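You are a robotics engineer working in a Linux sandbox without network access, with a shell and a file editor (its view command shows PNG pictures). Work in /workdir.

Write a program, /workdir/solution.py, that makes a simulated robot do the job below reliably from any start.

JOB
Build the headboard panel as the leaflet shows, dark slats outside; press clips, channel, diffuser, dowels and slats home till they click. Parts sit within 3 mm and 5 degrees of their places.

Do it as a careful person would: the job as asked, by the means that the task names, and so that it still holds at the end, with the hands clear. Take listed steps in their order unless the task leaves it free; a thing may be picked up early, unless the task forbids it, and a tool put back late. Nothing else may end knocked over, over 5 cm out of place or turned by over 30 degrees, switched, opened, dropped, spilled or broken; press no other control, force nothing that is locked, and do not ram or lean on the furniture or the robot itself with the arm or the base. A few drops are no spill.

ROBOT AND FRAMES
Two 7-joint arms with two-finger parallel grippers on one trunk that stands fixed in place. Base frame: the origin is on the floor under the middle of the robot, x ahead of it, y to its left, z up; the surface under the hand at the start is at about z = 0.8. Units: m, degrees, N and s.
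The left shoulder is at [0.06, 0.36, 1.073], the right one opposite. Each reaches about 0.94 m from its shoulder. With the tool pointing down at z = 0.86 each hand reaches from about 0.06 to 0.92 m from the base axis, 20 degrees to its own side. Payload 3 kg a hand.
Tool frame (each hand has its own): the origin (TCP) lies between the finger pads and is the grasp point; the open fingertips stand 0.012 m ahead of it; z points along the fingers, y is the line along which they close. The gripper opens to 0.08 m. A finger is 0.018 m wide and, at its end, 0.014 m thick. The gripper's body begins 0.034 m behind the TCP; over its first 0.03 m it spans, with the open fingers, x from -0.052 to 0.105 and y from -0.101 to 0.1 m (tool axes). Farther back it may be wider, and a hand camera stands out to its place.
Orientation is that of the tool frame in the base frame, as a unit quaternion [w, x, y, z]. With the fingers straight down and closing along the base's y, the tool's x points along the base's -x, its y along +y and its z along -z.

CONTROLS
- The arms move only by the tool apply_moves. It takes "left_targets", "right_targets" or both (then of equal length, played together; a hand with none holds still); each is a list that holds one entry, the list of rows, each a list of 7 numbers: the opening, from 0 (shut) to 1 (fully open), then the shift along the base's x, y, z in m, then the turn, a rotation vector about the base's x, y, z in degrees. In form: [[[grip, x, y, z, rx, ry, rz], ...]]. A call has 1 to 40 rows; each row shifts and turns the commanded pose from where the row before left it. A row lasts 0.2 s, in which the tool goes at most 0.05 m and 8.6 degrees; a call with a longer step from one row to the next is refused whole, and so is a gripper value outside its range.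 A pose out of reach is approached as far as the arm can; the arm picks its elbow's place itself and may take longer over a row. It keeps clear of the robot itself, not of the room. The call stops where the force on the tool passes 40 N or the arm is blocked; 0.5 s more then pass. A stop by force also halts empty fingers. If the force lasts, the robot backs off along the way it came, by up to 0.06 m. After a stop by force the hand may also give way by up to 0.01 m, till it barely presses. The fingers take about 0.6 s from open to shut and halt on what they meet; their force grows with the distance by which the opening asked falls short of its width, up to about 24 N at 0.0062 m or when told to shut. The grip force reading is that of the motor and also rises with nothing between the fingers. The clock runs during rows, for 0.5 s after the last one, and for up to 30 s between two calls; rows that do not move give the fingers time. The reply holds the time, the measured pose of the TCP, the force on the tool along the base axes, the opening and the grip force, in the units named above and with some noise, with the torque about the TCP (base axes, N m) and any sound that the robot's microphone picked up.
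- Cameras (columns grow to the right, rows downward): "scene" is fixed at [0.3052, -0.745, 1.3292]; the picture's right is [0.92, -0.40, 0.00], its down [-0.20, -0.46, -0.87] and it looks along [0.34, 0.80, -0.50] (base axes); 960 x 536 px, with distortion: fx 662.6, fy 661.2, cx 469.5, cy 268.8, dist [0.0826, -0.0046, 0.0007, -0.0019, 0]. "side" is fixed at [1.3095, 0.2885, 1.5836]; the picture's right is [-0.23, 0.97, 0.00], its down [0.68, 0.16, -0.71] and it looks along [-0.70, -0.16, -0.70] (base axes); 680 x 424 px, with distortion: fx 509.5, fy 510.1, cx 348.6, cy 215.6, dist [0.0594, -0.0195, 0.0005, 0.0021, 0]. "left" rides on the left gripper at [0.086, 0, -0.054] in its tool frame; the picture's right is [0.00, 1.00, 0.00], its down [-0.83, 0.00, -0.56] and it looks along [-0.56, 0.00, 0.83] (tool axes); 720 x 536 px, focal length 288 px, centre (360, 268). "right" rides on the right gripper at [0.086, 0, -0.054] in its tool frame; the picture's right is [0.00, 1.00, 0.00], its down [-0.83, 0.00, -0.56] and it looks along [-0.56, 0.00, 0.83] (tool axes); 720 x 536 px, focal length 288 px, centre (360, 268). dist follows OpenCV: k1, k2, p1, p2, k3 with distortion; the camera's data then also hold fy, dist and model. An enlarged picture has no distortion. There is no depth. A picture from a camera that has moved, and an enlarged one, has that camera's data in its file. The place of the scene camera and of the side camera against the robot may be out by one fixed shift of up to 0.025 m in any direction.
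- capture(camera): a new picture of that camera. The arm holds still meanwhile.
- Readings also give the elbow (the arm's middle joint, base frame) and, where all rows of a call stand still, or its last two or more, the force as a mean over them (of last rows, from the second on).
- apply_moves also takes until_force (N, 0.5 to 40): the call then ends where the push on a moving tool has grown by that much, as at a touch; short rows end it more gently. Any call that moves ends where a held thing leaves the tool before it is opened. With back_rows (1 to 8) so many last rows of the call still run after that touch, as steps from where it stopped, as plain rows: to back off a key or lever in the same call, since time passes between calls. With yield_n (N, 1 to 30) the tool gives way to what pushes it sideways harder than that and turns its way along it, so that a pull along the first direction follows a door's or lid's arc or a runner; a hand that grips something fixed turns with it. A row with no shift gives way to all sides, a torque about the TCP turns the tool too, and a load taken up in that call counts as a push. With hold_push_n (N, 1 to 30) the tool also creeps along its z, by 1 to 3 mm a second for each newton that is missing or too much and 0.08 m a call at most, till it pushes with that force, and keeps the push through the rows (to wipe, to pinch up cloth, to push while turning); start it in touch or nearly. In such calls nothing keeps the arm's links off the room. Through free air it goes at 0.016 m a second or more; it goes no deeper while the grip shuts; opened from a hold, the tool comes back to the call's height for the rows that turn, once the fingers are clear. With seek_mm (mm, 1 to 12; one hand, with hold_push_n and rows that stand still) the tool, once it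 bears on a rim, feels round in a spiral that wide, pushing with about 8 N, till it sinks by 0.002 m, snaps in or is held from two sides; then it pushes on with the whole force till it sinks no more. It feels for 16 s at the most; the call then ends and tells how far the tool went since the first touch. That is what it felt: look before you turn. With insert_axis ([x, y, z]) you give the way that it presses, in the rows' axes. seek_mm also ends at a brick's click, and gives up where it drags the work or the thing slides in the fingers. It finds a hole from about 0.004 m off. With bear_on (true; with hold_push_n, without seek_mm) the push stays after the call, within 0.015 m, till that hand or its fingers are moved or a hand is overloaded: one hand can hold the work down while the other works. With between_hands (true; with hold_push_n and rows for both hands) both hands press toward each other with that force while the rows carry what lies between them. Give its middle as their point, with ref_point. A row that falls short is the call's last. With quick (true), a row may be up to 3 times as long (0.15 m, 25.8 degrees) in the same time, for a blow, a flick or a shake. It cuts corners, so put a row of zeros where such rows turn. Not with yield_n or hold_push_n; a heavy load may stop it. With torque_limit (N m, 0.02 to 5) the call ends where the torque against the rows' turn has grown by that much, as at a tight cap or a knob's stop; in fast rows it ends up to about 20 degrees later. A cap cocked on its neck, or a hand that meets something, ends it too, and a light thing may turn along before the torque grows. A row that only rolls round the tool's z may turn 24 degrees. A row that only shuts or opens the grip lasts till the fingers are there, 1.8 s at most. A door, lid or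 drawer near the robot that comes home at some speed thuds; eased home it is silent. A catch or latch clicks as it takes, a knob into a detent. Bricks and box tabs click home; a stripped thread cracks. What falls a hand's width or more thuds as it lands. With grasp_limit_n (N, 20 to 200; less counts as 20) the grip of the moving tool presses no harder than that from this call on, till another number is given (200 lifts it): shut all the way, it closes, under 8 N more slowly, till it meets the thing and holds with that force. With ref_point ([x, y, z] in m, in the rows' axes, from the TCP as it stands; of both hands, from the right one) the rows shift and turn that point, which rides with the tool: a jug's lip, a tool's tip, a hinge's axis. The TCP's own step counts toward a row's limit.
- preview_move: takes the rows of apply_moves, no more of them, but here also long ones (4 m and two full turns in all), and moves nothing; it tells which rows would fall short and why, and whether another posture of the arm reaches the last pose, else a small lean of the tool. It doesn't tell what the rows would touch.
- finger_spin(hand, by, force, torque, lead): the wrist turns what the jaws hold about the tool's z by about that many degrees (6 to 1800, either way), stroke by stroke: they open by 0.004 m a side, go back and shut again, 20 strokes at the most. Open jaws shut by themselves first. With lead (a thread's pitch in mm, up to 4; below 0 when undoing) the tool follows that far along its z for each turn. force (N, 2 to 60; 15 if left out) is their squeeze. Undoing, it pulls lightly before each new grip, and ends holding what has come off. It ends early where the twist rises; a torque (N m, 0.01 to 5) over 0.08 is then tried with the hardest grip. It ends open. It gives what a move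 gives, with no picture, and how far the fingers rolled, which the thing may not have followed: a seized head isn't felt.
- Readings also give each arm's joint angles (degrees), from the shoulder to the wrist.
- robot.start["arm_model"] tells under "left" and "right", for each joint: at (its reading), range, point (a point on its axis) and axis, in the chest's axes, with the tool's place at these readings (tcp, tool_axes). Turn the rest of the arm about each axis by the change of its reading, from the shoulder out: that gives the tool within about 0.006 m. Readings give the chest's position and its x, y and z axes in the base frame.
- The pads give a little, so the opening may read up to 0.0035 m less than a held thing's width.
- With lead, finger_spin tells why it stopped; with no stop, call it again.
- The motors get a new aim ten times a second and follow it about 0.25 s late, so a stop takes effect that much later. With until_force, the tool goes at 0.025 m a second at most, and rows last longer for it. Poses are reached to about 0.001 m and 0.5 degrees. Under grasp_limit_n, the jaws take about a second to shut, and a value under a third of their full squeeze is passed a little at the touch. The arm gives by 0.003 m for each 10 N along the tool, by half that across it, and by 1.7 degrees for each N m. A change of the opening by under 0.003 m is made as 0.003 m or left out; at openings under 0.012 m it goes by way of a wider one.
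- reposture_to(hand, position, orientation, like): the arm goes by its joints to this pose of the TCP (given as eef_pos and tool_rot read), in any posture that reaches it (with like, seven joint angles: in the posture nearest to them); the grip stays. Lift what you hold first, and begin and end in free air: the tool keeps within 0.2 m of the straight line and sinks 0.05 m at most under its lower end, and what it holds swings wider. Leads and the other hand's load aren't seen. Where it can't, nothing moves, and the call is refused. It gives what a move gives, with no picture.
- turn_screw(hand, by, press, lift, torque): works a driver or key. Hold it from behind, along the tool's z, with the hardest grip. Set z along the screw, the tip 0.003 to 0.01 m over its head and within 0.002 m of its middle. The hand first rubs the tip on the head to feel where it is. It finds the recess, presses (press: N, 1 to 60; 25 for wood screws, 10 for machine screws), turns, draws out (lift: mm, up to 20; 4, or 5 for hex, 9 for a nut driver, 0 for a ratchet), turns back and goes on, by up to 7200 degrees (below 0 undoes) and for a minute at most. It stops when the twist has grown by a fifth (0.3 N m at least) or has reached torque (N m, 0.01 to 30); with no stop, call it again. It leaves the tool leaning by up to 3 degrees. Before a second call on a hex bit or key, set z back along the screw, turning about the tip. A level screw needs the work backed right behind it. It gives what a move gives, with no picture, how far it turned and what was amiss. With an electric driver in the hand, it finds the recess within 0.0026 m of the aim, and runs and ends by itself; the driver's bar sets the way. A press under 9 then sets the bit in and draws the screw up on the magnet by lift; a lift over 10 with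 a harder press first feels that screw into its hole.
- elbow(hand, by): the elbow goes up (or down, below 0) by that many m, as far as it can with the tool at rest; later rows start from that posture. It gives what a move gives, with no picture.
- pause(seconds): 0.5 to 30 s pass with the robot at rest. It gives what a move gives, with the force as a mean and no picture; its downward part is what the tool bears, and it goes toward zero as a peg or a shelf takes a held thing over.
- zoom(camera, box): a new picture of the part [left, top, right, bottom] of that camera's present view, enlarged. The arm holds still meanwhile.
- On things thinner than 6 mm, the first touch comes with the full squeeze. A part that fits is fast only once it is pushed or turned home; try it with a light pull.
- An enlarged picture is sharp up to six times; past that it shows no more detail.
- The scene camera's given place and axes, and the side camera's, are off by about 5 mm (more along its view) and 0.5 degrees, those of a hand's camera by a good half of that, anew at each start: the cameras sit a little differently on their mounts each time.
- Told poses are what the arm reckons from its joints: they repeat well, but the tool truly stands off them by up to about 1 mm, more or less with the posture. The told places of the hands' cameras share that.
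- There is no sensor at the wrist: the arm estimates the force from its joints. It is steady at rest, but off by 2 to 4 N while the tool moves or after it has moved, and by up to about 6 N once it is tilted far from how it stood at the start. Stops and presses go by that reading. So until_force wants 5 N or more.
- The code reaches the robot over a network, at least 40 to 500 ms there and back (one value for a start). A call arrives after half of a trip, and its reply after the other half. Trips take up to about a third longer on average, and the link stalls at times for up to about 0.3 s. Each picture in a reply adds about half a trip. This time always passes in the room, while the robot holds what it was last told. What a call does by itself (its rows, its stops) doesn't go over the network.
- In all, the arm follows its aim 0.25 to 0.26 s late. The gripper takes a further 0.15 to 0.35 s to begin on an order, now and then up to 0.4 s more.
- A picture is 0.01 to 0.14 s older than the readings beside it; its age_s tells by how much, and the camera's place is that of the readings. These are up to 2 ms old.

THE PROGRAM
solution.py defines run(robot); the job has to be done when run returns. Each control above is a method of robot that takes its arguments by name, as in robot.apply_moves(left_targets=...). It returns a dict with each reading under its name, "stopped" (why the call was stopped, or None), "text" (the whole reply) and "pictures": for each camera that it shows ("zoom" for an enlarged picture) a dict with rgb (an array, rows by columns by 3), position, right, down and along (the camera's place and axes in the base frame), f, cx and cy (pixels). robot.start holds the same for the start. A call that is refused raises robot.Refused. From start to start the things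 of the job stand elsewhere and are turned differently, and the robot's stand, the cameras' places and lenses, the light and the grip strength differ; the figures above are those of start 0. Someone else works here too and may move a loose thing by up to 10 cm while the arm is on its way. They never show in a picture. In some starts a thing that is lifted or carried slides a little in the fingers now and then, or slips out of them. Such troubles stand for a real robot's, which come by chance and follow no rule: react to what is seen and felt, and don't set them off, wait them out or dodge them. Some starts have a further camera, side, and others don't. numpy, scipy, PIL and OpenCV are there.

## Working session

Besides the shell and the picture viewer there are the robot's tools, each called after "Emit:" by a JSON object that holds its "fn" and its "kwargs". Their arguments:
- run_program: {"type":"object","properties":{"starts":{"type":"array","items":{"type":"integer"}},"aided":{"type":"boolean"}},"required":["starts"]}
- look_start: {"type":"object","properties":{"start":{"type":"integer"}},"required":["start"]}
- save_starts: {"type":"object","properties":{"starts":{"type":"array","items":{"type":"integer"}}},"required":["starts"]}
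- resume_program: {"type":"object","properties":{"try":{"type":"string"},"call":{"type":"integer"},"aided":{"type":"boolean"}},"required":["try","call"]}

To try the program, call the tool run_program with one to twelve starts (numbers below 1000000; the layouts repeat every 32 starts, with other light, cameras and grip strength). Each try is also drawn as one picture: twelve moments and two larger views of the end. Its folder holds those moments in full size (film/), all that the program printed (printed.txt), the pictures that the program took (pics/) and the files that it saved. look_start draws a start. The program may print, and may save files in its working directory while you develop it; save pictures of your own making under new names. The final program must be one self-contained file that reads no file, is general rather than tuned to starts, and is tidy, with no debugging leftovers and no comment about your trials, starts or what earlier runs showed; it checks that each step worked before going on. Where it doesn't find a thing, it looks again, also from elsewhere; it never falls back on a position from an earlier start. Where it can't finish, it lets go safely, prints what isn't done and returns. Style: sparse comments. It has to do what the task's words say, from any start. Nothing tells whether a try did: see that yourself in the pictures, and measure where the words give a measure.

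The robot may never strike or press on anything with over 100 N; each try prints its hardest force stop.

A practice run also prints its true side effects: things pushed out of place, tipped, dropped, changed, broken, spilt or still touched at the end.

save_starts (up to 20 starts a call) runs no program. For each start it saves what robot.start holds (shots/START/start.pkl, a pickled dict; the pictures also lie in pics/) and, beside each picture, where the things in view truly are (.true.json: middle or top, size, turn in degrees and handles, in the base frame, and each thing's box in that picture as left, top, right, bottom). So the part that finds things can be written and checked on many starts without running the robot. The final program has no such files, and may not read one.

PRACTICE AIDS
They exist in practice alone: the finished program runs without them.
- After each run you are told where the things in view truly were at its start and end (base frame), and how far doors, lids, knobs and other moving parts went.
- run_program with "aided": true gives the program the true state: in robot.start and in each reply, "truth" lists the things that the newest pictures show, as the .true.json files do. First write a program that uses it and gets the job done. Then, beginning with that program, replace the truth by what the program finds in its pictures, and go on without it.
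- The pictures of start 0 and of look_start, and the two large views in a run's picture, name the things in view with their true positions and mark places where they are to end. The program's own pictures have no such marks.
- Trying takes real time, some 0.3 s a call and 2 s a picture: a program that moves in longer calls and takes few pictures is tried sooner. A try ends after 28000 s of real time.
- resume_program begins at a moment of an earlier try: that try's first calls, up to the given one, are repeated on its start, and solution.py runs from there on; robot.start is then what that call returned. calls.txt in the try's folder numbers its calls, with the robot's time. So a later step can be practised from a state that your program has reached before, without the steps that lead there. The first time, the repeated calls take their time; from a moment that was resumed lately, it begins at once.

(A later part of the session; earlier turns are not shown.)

```bash
cd /workdir && cat src/a_core.py src/b_fit.py
```

```text
"""Assembles the headboard panel: rails, clips, channel, diode bar, diffuser, dowels, slats."""
from collections import namedtuple
from itertools import product

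import cv2
import numpy as np
from scipy import ndimage as ndi
from scipy.optimize import least_squares
from scipy.spatial.transform import Rotation

MM = 1e-3
UP = np.array([0.0, 0.0, 1.0])
DOWN = np.diag([-1.0, 1.0, -1.0])
TIP = 12.4 * MM
LENS = np.array([0.086, 0.0, -0.054])
LENS_AXES = np.array([[0, 1, 0], [-0.82682, 0, -0.56246], [-0.56246, 0, 0.82682]]).T
WIDTH, HEIGHT = 720, 536
# From the logarithms of red, green and blue to brightness, warmth and yellowness.
TONES = np.float32([[0, 1, -0.5], [1, 0, 1], [0, -1, -0.5]])


class Trouble(Exception):
    pass


def vec(*values):
    return np.array(values, float)


def unit(v):
    return v / np.maximum(np.linalg.norm(v, axis=-1, keepdims=True), 1e-12)


def turn(rotvec):
    return Rotation.from_rotvec(rotvec, degrees=True).as_matrix()


def rotvec(R):
    return Rotation.from_matrix(R).as_rotvec(degrees=True)


def rx(angle):
    return turn([angle, 0, 0])


def ry(angle):
    return turn([0, angle, 0])


def rz(angle):
    return turn([0, 0, angle])


def wrap(angle, period=360.0):
    return (angle + period / 2) % period - period / 2


def heading(v):
    return np.degrees(np.arctan2(v[1], v[0]))


def lattice(*ranges):
    return np.stack(np.meshgrid(*ranges), -1).reshape(-1, len(ranges))


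def steps(reach, step):
    return np.arange(-int(reach / step), int(reach / step) + 1) * step


class Pose:
    def __init__(self, p, R=np.eye(3)):
        self.p, self.R = np.array(p, float), np.array(R, float)

    def __matmul__(self, other):
        if isinstance(other, Pose):
            return Pose(self.p + self.R @ other.p, self.R @ other.R)
        return np.asarray(other) @ self.R.T + self.p

    def inv(self):
        return Pose(-self.R.T @ self.p, self.R.T)

    def moved(self, shift):
        return Pose(self.p + shift, self.R)

    @property
    def yaw(self):
        return heading(self.R[:, 0])


def downward(p, yaw=0.0, tilt=0.0):
    """Tool pose with the fingers down; a positive tilt lifts the camera."""
    return Pose(p, rz(yaw) @ ry(tilt) @ DOWN)


class View:
    """A hand camera's picture together with the pose of that hand."""

    def __init__(self, picture, tool, hand):
        self.rgb = picture["rgb"]
        self.f, self.centre = picture["f"], vec(picture["cx"], picture["cy"]) - 0.5
        self.tool, self.opening, self.neutral = tool, hand.width, hand.neutral
        self.camera = tool @ hand.mount
        self.cache = {}

    def project(self, points):
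        q = (points - self.camera.p) @ self.camera.R
        depth = np.maximum(q[..., 2], 1e-3)
        return self.centre + self.f * q[..., :2] / depth[..., None], depth

    def inside(self, uv, margin=2):
        return ((uv > margin) & (uv < vec(WIDTH, HEIGHT) - 1 - margin)).all(-1)

    def ray(self, uv):
        d = (np.asarray(uv, float) - self.centre) / self.f
        return np.concatenate([d, np.ones_like(d[..., :1])], -1) @ self.camera.R.T

    def on_level(self, uv, z):
        d = self.ray(uv)
        return self.camera.p + d * (z - self.camera.p[2]) / d[..., 2:]

    def smooth(self, sigma):
        key = round(max(float(sigma), 0.6), 1)
        if key not in self.cache:
            self.cache[key] = cv2.GaussianBlur(self.rgb.astype(np.float32), (0, 0), key)
        return self.cache[key]

    def likeness(self, shape, uv, shade=0.0):
        """How well the colours at these pixels suit the part, from 0 to 1, allowing for shade and burnt-out channels."""
        rgb = sample(self.smooth(0.7), uv)
        gaps = np.log(rgb + 4) - np.float32(self.neutral + shape.tone) @ np.linalg.inv(TONES)
        gaps = np.where(rgb > 247, gaps.max(-1, keepdims=True), gaps) @ TONES
        gaps[..., 0] -= np.clip(gaps[..., 0], -shade, min(shade, 0.2))
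        return np.exp(-0.1 * ((gaps / shape.spread) ** 2).sum(-1) ** 1.5)

    def strokes(self, radius):
        """Edge strength in eight directions, spread over the radius in pixels."""
        key = ("strokes", int(max(round(radius), 1)))
        if key not in self.cache:
            sigma = max(key[1] / 3, 1)
            a, b = edge_field(self.smooth(sigma), 0.1 / sigma ** 0.5)
            kernel = cv2.getStructuringElement(cv2.MORPH_ELLIPSE, (2 * key[1] + 1,) * 2)
            layers = (np.maximum(a * np.cos(t) + b * np.sin(t), 0) ** 3 / (a * a + b * b + 1e-6)
                      for t in np.arange(8, dtype=np.float32) * np.float32(np.pi / 4))
            self.cache[key] = np.array([cv2.GaussianBlur(cv2.dilate(m, kernel), (0, 0), key[1] / 2) for m in layers])
        return self.cache[key]


def edge_field(rgb, faint):
    """Cosine and sine of twice the edges' direction, scaled by their strength (at most 1)."""
    root = np.sqrt(rgb + 4)
    du, dv = (cv2.Sobel(root, -1, *order, scale=1 / 8) for order in ((1, 0), (0, 1)))
    ones = np.ones(3, np.float32)
    a, b = (du * du - dv * dv) @ ones, 2 * (du * dv) @ ones
    scale = np.hypot(a, b) + faint ** 2
    return a / scale, b / scale


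def sample(image, uv):
    flat = uv.reshape(-1, 2).astype(np.float32)
    count = len(flat)
    flat = np.resize(flat, (count // 1024 + 1, 1024, 2))
    out = cv2.remap(image, flat, None, cv2.INTER_LINEAR, borderMode=cv2.BORDER_REPLICATE)
    return out.reshape((-1,) + image.shape[2:])[:count].reshape(uv.shape[:-1] + image.shape[2:])


def peaks(score, grid, least):
    """The grid's points where the score has a peak, the highest first."""
    tops = (score == ndi.maximum_filter(score, 15)) & (score > least)
    return grid[tops][np.argsort(-score[tops])]


def level_grid(low, high, step, z):
    xs, ys = np.arange(low[0], high[0], step), np.arange(low[1], high[1], step)
    return np.stack([*np.meshgrid(xs, ys, indexing="ij"), np.full((len(xs), len(ys)), z)], -1)


def blocked(points, eye, middles, halves):
    """Whether the line of sight from each point to the eye passes through one of the boxes."""
    if not len(middles):
        return np.zeros(len(points), bool)
    d = (eye - points)[:, None]
    d = np.where(abs(d) < 1e-9, 1e-9, d)
    a, b = (middles - halves - points[:, None]) / d, (middles + halves - points[:, None]) / d
    enter, leave = np.minimum(a, b).max(-1), np.maximum(a, b).min(-1)
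    return ((enter < leave) & (leave > 0) & (enter < 1)).any(1)


def behind_fingers(view, points, margin=0.3 * MM):
    w = view.opening / 2 / MM
    boxes = MM * np.array([box for s in (-1, 1) for box in (
        (0, s * (w + 7), 2, 9, 6.6, 8), (0, s * (w + 12), -10, 9.5, 6, 4), (0, s * (w + 18), -26, 11, 10, 12))]
                          + [(0, 0, -70, 14, 101, 36)])
    local = view.tool.inv()
    return blocked(local @ points, local @ view.camera.p, boxes[:, :3], boxes[:, 3:] + margin)


class Shape:
    """Edge model in mm, x along the part: boxes with rounded edges, holes along z, or a rod."""

    def __init__(self, name, size, boxes=None, bevel=0.3, holes=(), rod=False, tone=(0, 0, 0), spread=(.3, .13, .04)):
        self.name, self.size, self.rod = name, MM * vec(*size), rod
        self.tone, self.spread = np.float32(tone), np.float32(spread)
        boxes = np.reshape([(0, 0, 0, *size, bevel)] if boxes is None else boxes, (-1, 7)) * MM
        self.middles, self.halves, self.bevels = boxes[:, :3], boxes[:, 3:6] / 2, boxes[:, 6]
        self.holes = np.reshape(holes, (-1, 5)) * MM
        self.corners = np.array([[x, y, z] for x in (-.5, .5) for y in (-.5, .5) for z in (-.5, .5)]) * self.size
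        rows = []
        for middle, half, radius in zip(self.middles, self.halves, self.bevels):
            for along, a, b in (np.roll(np.eye(3), -k, 0) for k in range(3)):
                reach = half @ along - radius
                count = int(np.clip(np.sqrt(abs(reach) / MM) * 3, 0, 30))
                for t in (np.arange(count) + 0.5) / count * 2 - 1:
                    for u, v in ((a, b), (a, -b), (-a, b), (-a, -b)):
                        core = middle + along * t * reach + (u + v) * (half - radius)
                        rows.append([*core, *along, *u, *v, radius])
        self.rows = np.reshape(rows, (-1, 13))

    def edges(self, eye):
        """Points and directions of the edges seen from the eye, in the part's frame."""
        if self.rod:
            return self.rod_edges(eye)
        core, along, u, v, radius = np.split(self.rows, [3, 6, 9, 12], 1)
        fu, fv = ((eye - core) * u).sum(1, keepdims=True), ((eye - core) * v).sum(1, keepdims=True)
        crease = (fu > 0) & (fv > 0)
        normal = unit(np.where(crease, u + v, abs(fv) * u + abs(fu) * v))
        keep = (((fu > 0) | (fv > 0)) & ~(crease & (radius > 1.5 * MM)))[:, 0]
        points, along = (core + radius * normal)[keep], along[keep]
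        outside = points + 0.3 * MM * normal[keep]
        for x, y, radius, low, high in self.holes:
            ring, tangent = circle(20)
            ring = vec(x, y, high if eye[2] > 0 else low) + radius * ring
            points, along = np.r_[points, ring], np.r_[along, tangent]
            outside = np.r_[outside, ring + 0.3 * MM * np.sign(eye[2]) * UP]
        seen = ~blocked(outside, eye, self.middles, self.halves - 0.3 * self.bevels[:, None])
        return points[seen], along[seen]

    def rod_edges(self, eye):
        half, radius, chamfer = self.size[0] / 2, self.size[1] / 2, self.bevels[0]
        across = vec(0, eye[1], eye[2])
        cosine = min(radius / np.linalg.norm(across), 1.0)
        toward = unit(across)
        aside = np.cross([1, 0, 0], toward) * np.sqrt(1 - cosine ** 2)
        xs = np.linspace(-1, 1, 12)[:, None] * vec(half - 2 * chamfer, 0, 0)
        points = [xs + radius * (cosine * toward + s * aside) for s in (-1, 1)]
        along = [np.tile(vec(1, 0, 0), (24, 1))]
        ring, tangent = (np.roll(a, 1, 1) for a in circle(24))
        for s in (-1, 1):
            for x, r, flat in ((half, radius - chamfer, True), (half - chamfer, radius, False)):
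                rim = vec(s * x, 0, 0) + r * ring
                sight = unit(eye - rim)
                end, side = s * sight[:, 0], (sight * ring).sum(1)
                seen = (end + side > 0) & (end < 0) if flat else (end + side > 0) != (side > 0)
                seen |= flat & (end > 0)
                points.append(rim[seen])
                along.append(tangent[seen])
        return np.concatenate(points), np.concatenate(along)


def circle(count):
    a = np.linspace(0, 2 * np.pi, count, endpoint=False)
    return np.stack([np.cos(a), np.sin(a), 0 * a], -1), np.stack([-np.sin(a), np.cos(a), 0 * a], -1)


def seek_edges(view, points, along, reach):
    """For each model point the nearest strong edge across it: its pixel, normal and weight."""
    uv, depth = view.project(points)
    tangent = unit(view.project(points + 0.1 * MM * along)[0] - uv)
    normal = tangent[:, ::-1] * [1, -1]
    scale = view.f / depth
    span = np.maximum(reach * scale, 2.5)
    steps = np.linspace(-1, 1, 21)
    sigma = max(np.median(span) / 8, 0.8)
    line = uv[:, None] + normal[:, None] * (span[:, None] * steps)[..., None]
    image = view.smooth(2 ** (round(2 * np.log2(sigma)) / 2))
    colour = sum(sample(image, line + tangent[:, None] * k * 1.5 * sigma) for k in (-1, 0, 1)) / 3 + 4
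    colour = colour ** 1.5 / (3 * colour.mean(1, keepdims=True))
    slope = np.linalg.norm(np.gradient(colour, axis=1), axis=-1) * (10 * sigma / span)[:, None]
    peak = (slope[:, 1:-1] >= slope[:, :-2]) & (slope[:, 1:-1] >= slope[:, 2:])
    k = 1 + (peak * slope[:, 1:-1] * np.exp(-1.5 * steps[1:-1] ** 2)).argmax(1)
    a, b, c = (slope[np.arange(len(k)), k + d] for d in (-1, 0, 1))
    offset = (steps[k] + 0.1 * np.clip((a - c) / (2 * (a - 2 * b + c) - 1e-9), -0.5, 0.5)) * span
    weight = peak.any(1) * b ** 2 / (b ** 2 + 0.12 ** 2) * view.inside(line[:, 0]) * view.inside(line[:, -1])
    return uv + normal * offset[:, None], normal, weight


class Thing:
    def __init__(self, shape, pose, worth=1.0):
        self.shape, self.pose, self.worth, self.moved = shape, pose, worth, False

    @property
    def top(self):
        return (self.pose @ self.shape.corners)[:, 2].max()

    def distance(self, points):
        """Distance of the points from the thing's hull, below zero inside."""
        gaps = abs(self.pose.inv() @ points)
        if self.shape.rod:
            gaps = np.stack([gaps[..., 0], np.hypot(gaps[..., 1], gaps[..., 2])], -1)
        gaps = gaps - self.shape.size[:gaps.shape[-1]] / 2
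        return np.linalg.norm(np.maximum(gaps, 0), axis=-1) + np.minimum(gaps.max(-1), 0)

    def hides(self, points, eye, margin=-0.5 * MM):
        local = self.pose.inv()
        return blocked(local @ points, local @ eye, self.shape.middles, self.shape.halves + margin)

    def covers(self, points, margin=0.0):
        """Whether the points lie over or under the thing."""
        outline = cv2.convexHull(np.float32(self.pose @ self.shape.corners)[:, :2].copy())[:, 0]
        inward = unit(np.roll(outline, -1, 0) - outline)[:, ::-1] * [-1, 1]
        return (points[..., :2] @ inward.T - (outline * inward).sum(1) > -margin).all(-1)


def in_sight(view, points, others=()):
    seen = view.inside(view.project(points)[0], 4) & ~behind_fingers(view, points)
    for thing in others:
        seen &= ~thing.hides(points, view.camera.p)
    return seen


def visible_edges(shape, pose, view, others=()):
    points, along = shape.edges(pose.inv() @ view.camera.p)
    points, along = pose @ points, along @ pose.R.T
    seen = in_sight(view, points, others)
    return points[seen], along[seen]


def support(shape, pose, views, blur, shifts=np.zeros((1, 3)), others=()):
    """Share of the edges that the pictures show, for each shift; edges along and across count alike."""
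    sums, counts = np.zeros((2, len(shifts))), np.zeros((2, 1))
    for view in views:
        points, along = visible_edges(shape, pose, view, others)
        if len(points) < 5:
            continue
        uv, depth = view.project(points)
        du, dv = (view.project(points + 0.1 * MM * along)[0] - uv).T
        layer = np.round(np.arctan2(du, -dv) / (np.pi / 8)).astype(int) % 8
        u, v = np.round(view.project(points + shifts[:, None])[0]).astype(int).T
        found = view.strokes(blur * view.f / np.median(depth))[layer[:, None], v.clip(0, HEIGHT - 1), u.clip(0, WIDTH - 1)]
        lengthwise = abs(along @ pose.R[:, 0]) > 0.999
        sums += [found[lengthwise].sum(0), found[~lengthwise].sum(0)]
        counts += [[lengthwise.sum()], [(~lengthwise).sum()]]
    return (sums / (counts + 2)).mean(0)


def fit_pose(shape, pose, views, reaches=(3, 1.5, 0.8, 0.5), slack=(20, 20, 20, 20, 20, 20), others=()):
    """Refines a pose on the pictures' edges; slack (mm, degrees, own axes) ties it to where it began.

    Returns the pose and the share of the model's edges that were found.
    """
    prior = pose
    stiffness = np.diag(1 / vec(*slack) ** 2)
    quality = 0.0
    for reach in np.repeat(reaches, 2):
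        J, gaps, weights = [], [], []
        for view in views:
            points, along = visible_edges(shape, pose, view, others)
            if len(points) < 5:
                continue
            target, normal, weight = seek_edges(view, points, along, reach * MM)
            uv, depth = view.project(points)
            slant = ((uv - view.centre) * normal).sum(1, keepdims=True) / view.f
            push = np.c_[normal, -slant] @ view.camera.R.T @ prior.R
            lever = (points - pose.p) @ prior.R / MM
            J.append(np.c_[push, np.radians(np.cross(lever, push))])
            gaps.append(((target - uv) * normal).sum(1) * depth / view.f / MM)
            weights.append(weight)
        if not J:
            return pose, 0.0
        J, gaps, weights = map(np.concatenate, (J, gaps, weights))
        drift = np.r_[(pose.p - prior.p) @ prior.R / MM, rotvec(prior.R.T @ pose.R)]
        step = np.zeros(6)
        for _ in range(4):
            w = weights / (1 + ((gaps - J @ step) / (0.35 * reach)) ** 2) / (0.6 * reach) ** 2
            step = np.linalg.solve(J.T @ (w[:, None] * J) + stiffness, J.T @ (w * gaps) - stiffness @ drift)
        pose = Pose(pose.p + prior.R @ step[:3] * MM, turn(prior.R @ step[3:]) @ pose.R)
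        quality = np.mean(weights * np.exp(-((gaps - J @ step) / max(0.4, reach / 2)) ** 2))
    return pose, quality


RAIL = Shape("rail", (250, 22, 22), holes=[(x, 0, 3.7, -11, 11) for x in (-78, 78)], tone=(-.17, .82, .02))
CLIP = Shape("clip", (15.8, 22.6, 15.8), [(0, 0, -6.05, 15.75, 18.9, 3.6, 0.15), (0, -10.38, 0, 15.75, 1.85, 15.7, 0.15),
                                          (0, 10.38, 0, 15.75, 1.85, 15.7, 0.15)], holes=[(0, 0, 3.5, -7.85, -4.25)],
             tone=(0, .07, -.02), spread=(.7, .12, .04))
CHANNEL = Shape("channel", (190, 18, 15), [(0, 0, -6.6, 190, 14.4, 1.8, 0.4), (0, -8.1, 0, 190, 1.8, 15, 0.5),
                                           (0, 8.1, 0, 190, 1.8, 15, 0.5)], tone=(.1, 0, -.03), spread=(.6, .2, .04))
BAR = Shape("diode bar", (186, 12, 8), [(0, 0, 0, 186, 12.3, 8, 1)] + [(15 * k - 82.5, 0, 4.6, 5.2, 5.2, 0, 0) for k in range(12)],
            tone=(.55, 1.3, .38), spread=(.3, .5, .18))
DIFFUSER = Shape("diffuser", (190, 18, 13), [(0, 0, 1.3, 190, 18, 10.4, 3.2), (0, 0, -4, 188, 13.8, 5, 1.0)],
                 tone=(.73, .19, 0), spread=(.2, .07, .03))
DOWEL = Shape("dowel", (30, 10, 10), bevel=1.25, rod=True, tone=(.25, .76, .07), spread=(.4, .13, .04))
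PALE = Shape("pale slat", (190, 30, 18), holes=[(x, 0, 5.7, -9, 9) for x in (-60, 60)], tone=(.35, .79, .10))
DARK = Shape("dark slat", (190, 30, 18), holes=[(x, 0, 5.7, -9, 9) for x in (-60, 60)], tone=(-.55, .55, -.07),
             spread=(.3, .16, .045))
RACK = Shape("rack", (265, 25.5, 10), holes=[(34 * k - 119, 0, 5.5, -5, 5) for k in range(8)], tone=(.38, .74, .07))
```

```bash
cd /workdir && cat src/c_hand.py src/d_board.py src/f_job.py
```

```text
class Hand:
    """One arm; keeps track of its commanded pose and of its camera's mount."""
    snaps = 0

    def __init__(self, robot, name):
        self.robot, self.name = robot, name
        self.side = 1 if name == "left" else -1
        self.shoulder = vec(*robot.start["chest position"]) + robot.start["arm_model"][name]["point"][0]
        self.mount = Pose(LENS, LENS_AXES)
        self.grip, self.neutral, self.sunk = 1.0, np.zeros(3), 0.0
        self.board = self.load = None
        self.read(robot.start)
        self.aim = self.pose

    def read(self, reply):
        w, x, y, z = reply[self.name + "_tool_rot"]
        self.pose = Pose(reply[self.name + "_eef_pos"], Rotation.from_quat([x, y, z, w]).as_matrix())
        self.width = reply[self.name + "_gripper_width"]
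        self.force = vec(*reply[self.name + "_wrist_force"])
        self.joints = reply[self.name + "_joint angles"]
        self.stopped = reply["stopped"]
        Hand.snaps += "snap" in reply["text"].partition("heard")[2]

    def azimuth(self, p):
        return heading(p - self.shoulder)

    def roll_for(self, p, yaw):
        """Angle of the last joint with the fingers down at this place."""
        return self.side * (yaw - self.azimuth(p))

    @property
    def yaw(self):
        rough = self.azimuth(self.pose.p) + self.side * self.joints[6]
        return rough + wrap(heading(self.pose.R[:, 1]) - 90 - rough)

    def yaw_for(self, pose):
        """The pose's yaw, unwrapped into the last joint's range, or None."""
        for extra in (0, -360, 360):
            yaw = wrap(heading(pose.R[:, 1]) - 90) + extra
            if -198 < self.roll_for(pose.p, yaw) < 108:
                return yaw
        return None

    def stretch(self, pose):
        """Distance from the shoulder to the wrist; the arm is straight at 0.719 m."""
        flange = pose.p - 0.207 * pose.R[:, 2] - self.shoulder
        along = flange @ pose.R[:, 2]
        return np.hypot(np.linalg.norm(flange - along * pose.R[:, 2]) - 0.088, along)

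    def reaches(self, pose, limit=0.700):
        return self.stretch(pose) < limit and self.yaw_for(pose) is not None

    def rows_to(self, start, goal, step, yaw_change=0.0):
        swing = rotvec(goal.R @ (rz(yaw_change) @ start.R).T)
        count = int(max(1, np.ceil(np.linalg.norm(goal.p - start.p) / step),
                        np.ceil((abs(yaw_change) + np.linalg.norm(swing)) / 8)))
        rows, last = [], start.R
        for k in range(1, count + 1):
            R = rz(yaw_change * k / count) @ turn(rz(-yaw_change) @ swing * k / count) @ start.R
            rows.append([self.grip, *((goal.p - start.p) / count), *rotvec(R @ last.T)])
            last = R
        return rows

    def play(self, rows, **options):
        for first in range(0, len(rows), 40):
            part = [[float(v) for v in row] for row in rows[first:first + 40]]
            self.read(self.robot.apply_moves(**{self.name + "_targets": [part]}, **options))
            if self.stopped:
                self.aim = self.pose
                return False
            for row in part:
                self.aim = Pose(self.aim.p + row[1:4], turn(row[4:]) @ self.aim.R)
        return True

    def go(self, *goals, step=0.045):
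        """Moves along straight lines and comes to rest."""
        rows, start, yaw = [], self.aim, self.yaw
        for goal in goals:
            new_yaw = self.yaw_for(goal)
            change = 0.0 if new_yaw is None or abs(new_yaw - yaw) < 30 else new_yaw - yaw
            rows += self.rows_to(start, goal, step, change)
            start, yaw = goal, yaw if new_yaw is None else new_yaw
        if not self.play(rows + self.still(3)):
            raise Trouble("the %s arm was stopped: %s" % (self.name, self.stopped))
        if not self.is_at(goal, 2.5):
            self.aim = self.pose
            self.play(self.rows_to(self.aim, goal, 4 * MM) + self.still(2), until_force=8)
        if not self.is_at(goal, 4):
            raise Trouble("the %s arm falls short" % self.name)

    def still(self, count):
        return [[self.grip] + [0] * 6] * count

    def is_at(self, goal, tolerance):
        """Whether the tool is within so many mm and degrees of the goal."""
        return max(np.linalg.norm(self.pose.p - goal.p) / MM, np.linalg.norm(rotvec(goal.R @ self.pose.R.T))) < tolerance

    def feel(self, goal, step=3 * MM, force=7):
        """Moves slowly and stops at a touch; tells whether the way was free."""
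        return self.play(self.rows_to(self.aim, goal, step), until_force=force)

    def creep(self, goal, force=7):
        """Feels its way to the goal; as the force reading is rough, it gives up only at the second touch."""
        return self.feel(goal, force=force) or self.feel(goal, force=force) or self.is_at(goal, 2)

    def settle(self, goal, tolerance=0.25):
        """Nudges the arm till its reading is at the goal; the wrist moves in jerks, so a slight lean is left."""
        for _ in range(6):
            gap, twist = goal.p - self.pose.p, rotvec(goal.R @ self.pose.R.T)
            twist = twist * (abs(twist) > vec(0.8, 0.8, tolerance))
            if np.linalg.norm(gap * [1, 1, 0.3]) < tolerance * MM and not twist.any():
                break
            if not self.is_at(goal, 4) or not self.is_at(self.aim, 4):
                break
            if not self.play([[self.grip, *gap * 0.7, *twist * 0.6]], until_force=9):
                break

    def push(self, force, moves=np.zeros((7, 6)), **options):
        """Presses down through the moves."""
        if self.pose.R[2, 2] > -0.998:
            options["insert_axis"] = [0.0, 0.0, -1.0]
        self.play([[self.grip, *move] for move in moves], hold_push_n=force, **options)
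        self.aim, self.sunk = self.pose, 0.6 * MM * force

    def ease(self):
        """After a push the commanded pose lies deeper than the tool; one quick row takes that back."""
        if self.sunk:
            self.play([[self.grip, *(UP * self.sunk), 0, 0, 0]] + self.still(2))
            self.aim, self.sunk = self.pose, 0.0

    def within_reach(self, pose):
        """The pose, drawn toward the shoulder if the arm is too short for it."""
        return pose.moved(unit((self.shoulder - pose.p) * [1, 1, 0]) * max(self.stretch(pose) - 0.70, 0))

    @property
    def inward(self):
        """The way against which the arm drifts when it presses down."""
        return unit((self.shoulder - self.pose.p) * [1, 1, 0])

    @property
    def holds(self):
        return self.grip == 0 and self.width > 3 * MM

    def repose(self, goal, leaning=False):
        """Goes to the pose by the joints, with the elbow up."""
        azimuth = -self.side * self.azimuth(goal.p)
        wrist = [65, 48, azimuth - 140] if leaning else [0, 50, self.roll_for(goal.p, self.yaw_for(goal))]
        x, y, z, w = Rotation.from_matrix(goal.R).as_quat()
        self.read(self.robot.reposture_to(hand=self.name, position=goal.p.tolist(), orientation=[w, x, y, z],
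                                          like=[float(v) for v in (azimuth, 15, 0, 120, *wrist)]))
        self.aim = goal if self.is_at(goal, 2) else self.pose

    def wait(self, seconds=0.5):
        self.read(self.robot.pause(seconds=seconds))

    def set_opening(self, width):
        self.grip = float(np.clip(width / 0.08, 0, 1))
        self.play(self.still(4))

    def look(self, points=None, margin=0.0):
        """A picture, enlarged round the given points."""
        box = None
        if points is not None:
            camera = self.pose @ self.mount
            q = (np.reshape(points, (-1, 3)) - camera.p) @ camera.R
            depth = np.maximum(q[:, 2:], 0.02)
            uv, pad = vec(WIDTH, HEIGHT) / 2 + 288.1 * q[:, :2] / depth, 288.1 * margin / depth
            low = np.clip((uv - pad).min(0), 0, [WIDTH, HEIGHT])
            high = np.clip((uv + pad).max(0), 0, [WIDTH, HEIGHT])
            share = max(((high - low) / [WIDTH, HEIGHT]).max(), 1 / 6)
            if share < 0.9:
                size = share * vec(WIDTH, HEIGHT)
                corner = np.clip((low + high - size) / 2, 0, vec(WIDTH, HEIGHT) - size)
                box = [float(v) for v in (*corner, *(corner + size))]
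        if box is None:
            picture = self.robot.capture(camera=self.name)["pictures"][self.name]
        else:
            picture = self.robot.zoom(camera=self.name, box=box)["pictures"]["zoom"]
        axes = np.array([picture["right"], picture["down"], picture["along"]]).T
        view = View(picture, Pose(self.pose.p, Rotation.from_matrix(axes @ LENS_AXES.T).as_matrix()), self)
        seen(self, view)  # DEV
        return view


RINGS = MM * np.array([[x, y, 0] for x in (-60, 60) for y in (-104, -52, 52, 104)], float)

RING_EDGES = Shape("rings", (240, 250, 0), [], holes=[(x, y, 7.8, 0, 0) for x, y, _ in RINGS / MM])


def ring_map(view, grid, step):
    radius = np.hypot(*np.mgrid[-12:13, -12:13]) * step
    size = int(10.5 * MM / step)
    template = (abs(radius - 6.7 * MM) < 1.2 * MM).astype(np.float32)[12 - size:13 + size, 12 - size:13 + size]
    uv = view.project(grid)[0]
    rgb = sample(view.smooth(0.7), uv) * view.inside(uv)[..., None]
    warm = np.pad(rgb[..., 0] - 0.6 * rgb[..., 2], size, mode="edge").astype(np.float32)
    return cv2.matchTemplate(warm, template, cv2.TM_CCOEFF_NORMED)


def find_board(view):
    """Rough pose of the board from the pattern of its eight ringed holes."""
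    z, step = 0.827, 1.0 * MM
    grid = level_grid((0.25, -0.45), (0.95, 0.45), step, z)
    spots = peaks(ring_map(view, grid, step), grid, 0.45)[:40] @ [1, 1j, 0]
    pattern, best = RINGS @ [1, 1j, 0], (5, None, None)
    for a in spots:
        for b in spots:
            for i, j in ((0, 2), (1, 3), (4, 6), (5, 7)):
                scale = (b - a) / (pattern[j] - pattern[i])
                if 0.85 < abs(scale) < 1.15 and scale.real > 0:
                    gaps = abs(a + (pattern - pattern[i])[:, None] * scale - spots).min(1)
                    votes = np.clip(1 - (gaps / (6 * MM)) ** 2, 0, 1).sum()
                    if votes > best[0]:
                        best = (votes, a - pattern[i] * scale, scale)
    if best[1] is None:
        return None
    _, middle, scale = best
    eye = view.camera.p
    return Pose(eye + (vec(middle.real, middle.imag, z) - eye) / abs(scale), rz(np.angle(scale, deg=True)))


def find_ring(view, guess, search=8 * MM):
    """Pixel of a ring's centre, from its outer edge, or None."""
    step, half = 0.9 * MM, search + 10 * MM
    if not view.inside(view.project(guess)[0]):
        return None
    grid = level_grid(guess - half, guess + half, step, guess[2])
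    score = ring_map(view, grid, step) * (np.linalg.norm(grid - guess, axis=-1) < search)
    if score.max() < 0.5:
        return None
    centre = grid.reshape(-1, 3)[score.argmax()]
    angles = np.linspace(0, 2 * np.pi, 48, endpoint=False)
    out = np.stack([np.cos(angles), np.sin(angles), 0 * angles], -1)
    radii = np.arange(6.3, 10.0, 0.05) * MM
    terms = np.c_[out[:, :2], np.ones(48)]
    for _ in range(3):
        uv = view.project(centre + out[:, None] * radii[:, None])[0]
        if not view.inside(uv).all():
            return None
        fall = -np.diff(ndi.gaussian_filter1d(sample(view.smooth(0.7), uv)[..., 0], 4, axis=1), axis=1)
        fall = np.maximum(fall - 0.5 * fall.max(1, keepdims=True), 0) + 1e-9
        edge = fall @ (radii[1:] + radii[:-1]) / 2 / fall.sum(1)
        fit = np.linalg.lstsq(terms, edge, rcond=None)[0]
        centre = centre + [fit[0], fit[1], 0]
    return view.project(centre)[0] if np.std(edge - terms @ fit) < 0.25 * MM else None


def finger_edges(opening):
    """Edges of the fingertips on their faces toward the camera, in the tool frame."""
    points, along = [], []
    for s in (-1, 1):
        for y in (9.25, 14.2):
            points += [(9, s * (opening / 2 / MM + y), z) for z in np.linspace(-4, 7, 8)]
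            along += [(0, 0, 1)] * 8
        points += [(9, s * (opening / 2 / MM + y), 9.57) for y in np.linspace(10.2, 13, 8)]
        along += [(0, 1, 0)] * 8
    return MM * np.array(points), np.array(along, float)


def solve_mount(board, board_views, finger_views):
    """Camera mount and board pose that explain the rings and the fingertips in the pictures."""
    rings = []
    for view in board_views:
        found = [(ring, find_ring(view, board @ ring, 14 * MM)) for ring in RINGS]
        found = [pair for pair in found if pair[1] is not None]
        if len(found) >= 4:
            rings.append((view, *map(np.array, zip(*found))))
    if len(rings) < 4:
        raise Trouble("the board's holes are not seen well enough")
    tips = []

    def errors(x):
        mount = Pose(LENS + x[:3] * MM, turn(x[3:6]) @ LENS_AXES)
        pose = Pose(board.p + x[6:9] * MM, turn(x[9:]) @ board.R)
        for view in board_views + finger_views:
            view.camera = view.tool @ mount
        out = []
        for view, points, pixels in rings:
            uv, depth = view.project(pose @ points)
            out.append(((uv - pixels) * depth[:, None] / view.f / MM).ravel())
        for view, points, pixels, normal, weight in tips:
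            uv, depth = view.project(points)
            out.append(((uv - pixels) * normal).sum(1) * weight * depth / view.f / MM)
        return np.concatenate(out)

    x = least_squares(errors, np.zeros(12)).x
    for reach in (2.0, 1.0, 0.5):
        errors(x)
        tips = []
        for view in finger_views:
            points, along = finger_edges(view.opening)
            points = view.tool @ points
            tips.append((view, points, *seek_edges(view, points, along @ view.tool.R.T, reach * MM)))
        x = least_squares(errors, x, loss="soft_l1", f_scale=0.2).x
    spread = np.median(abs(errors(x)))
    return (Pose(LENS + x[:3] * MM, turn(x[3:6]) @ LENS_AXES),
            Pose(board.p + x[6:9] * MM, rz(x[11]) @ board.R), spread)


def calibrate(hand):
    """Finds the board with this hand and measures how its camera truly sits."""
    s, board = hand.side, None
    for x, y in ((0.48, 0.06), (0.56, 0.12), (0.42, 0.0), (0.58, 0.0)):
        hand.go(downward((x, s * y, 1.10)))
        board = find_board(hand.look())
        if board is not None:
            break
    else:
        raise Trouble("the board is not found")
    views, tips = [], []
    for shift, yaw, tilt in (((-.03, 0, .17), 0, 0), ((0, s * .03, .15), -s * 70, 0), ((-.03, s * .03, .15), s * 50, 0),
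                             ((-.05, s * .04, .13), 0, -22), ((-.06, s * .05, .14), 0, 15), ((-.05, s * .04, .10), 0, 0)):
        hand.go(hand.within_reach(downward(board.p + shift, yaw, tilt)))
        views.append(hand.look(board @ RINGS, 0.025))
    for opening in (0.03, 0.07):
        hand.set_opening(opening)
        hand.wait()
        tips.append(hand.look(hand.pose @ finger_edges(opening)[0], 0.012))
    hand.set_opening(0.08)
    hand.mount, hand.board, spread = solve_mount(board, views, tips)
    log("calib", hand.name, show(hand.board), "%.2f" % spread)  # DEV
    if spread > 0.3:
        raise Trouble("the %s camera cannot be calibrated" % hand.name)
```

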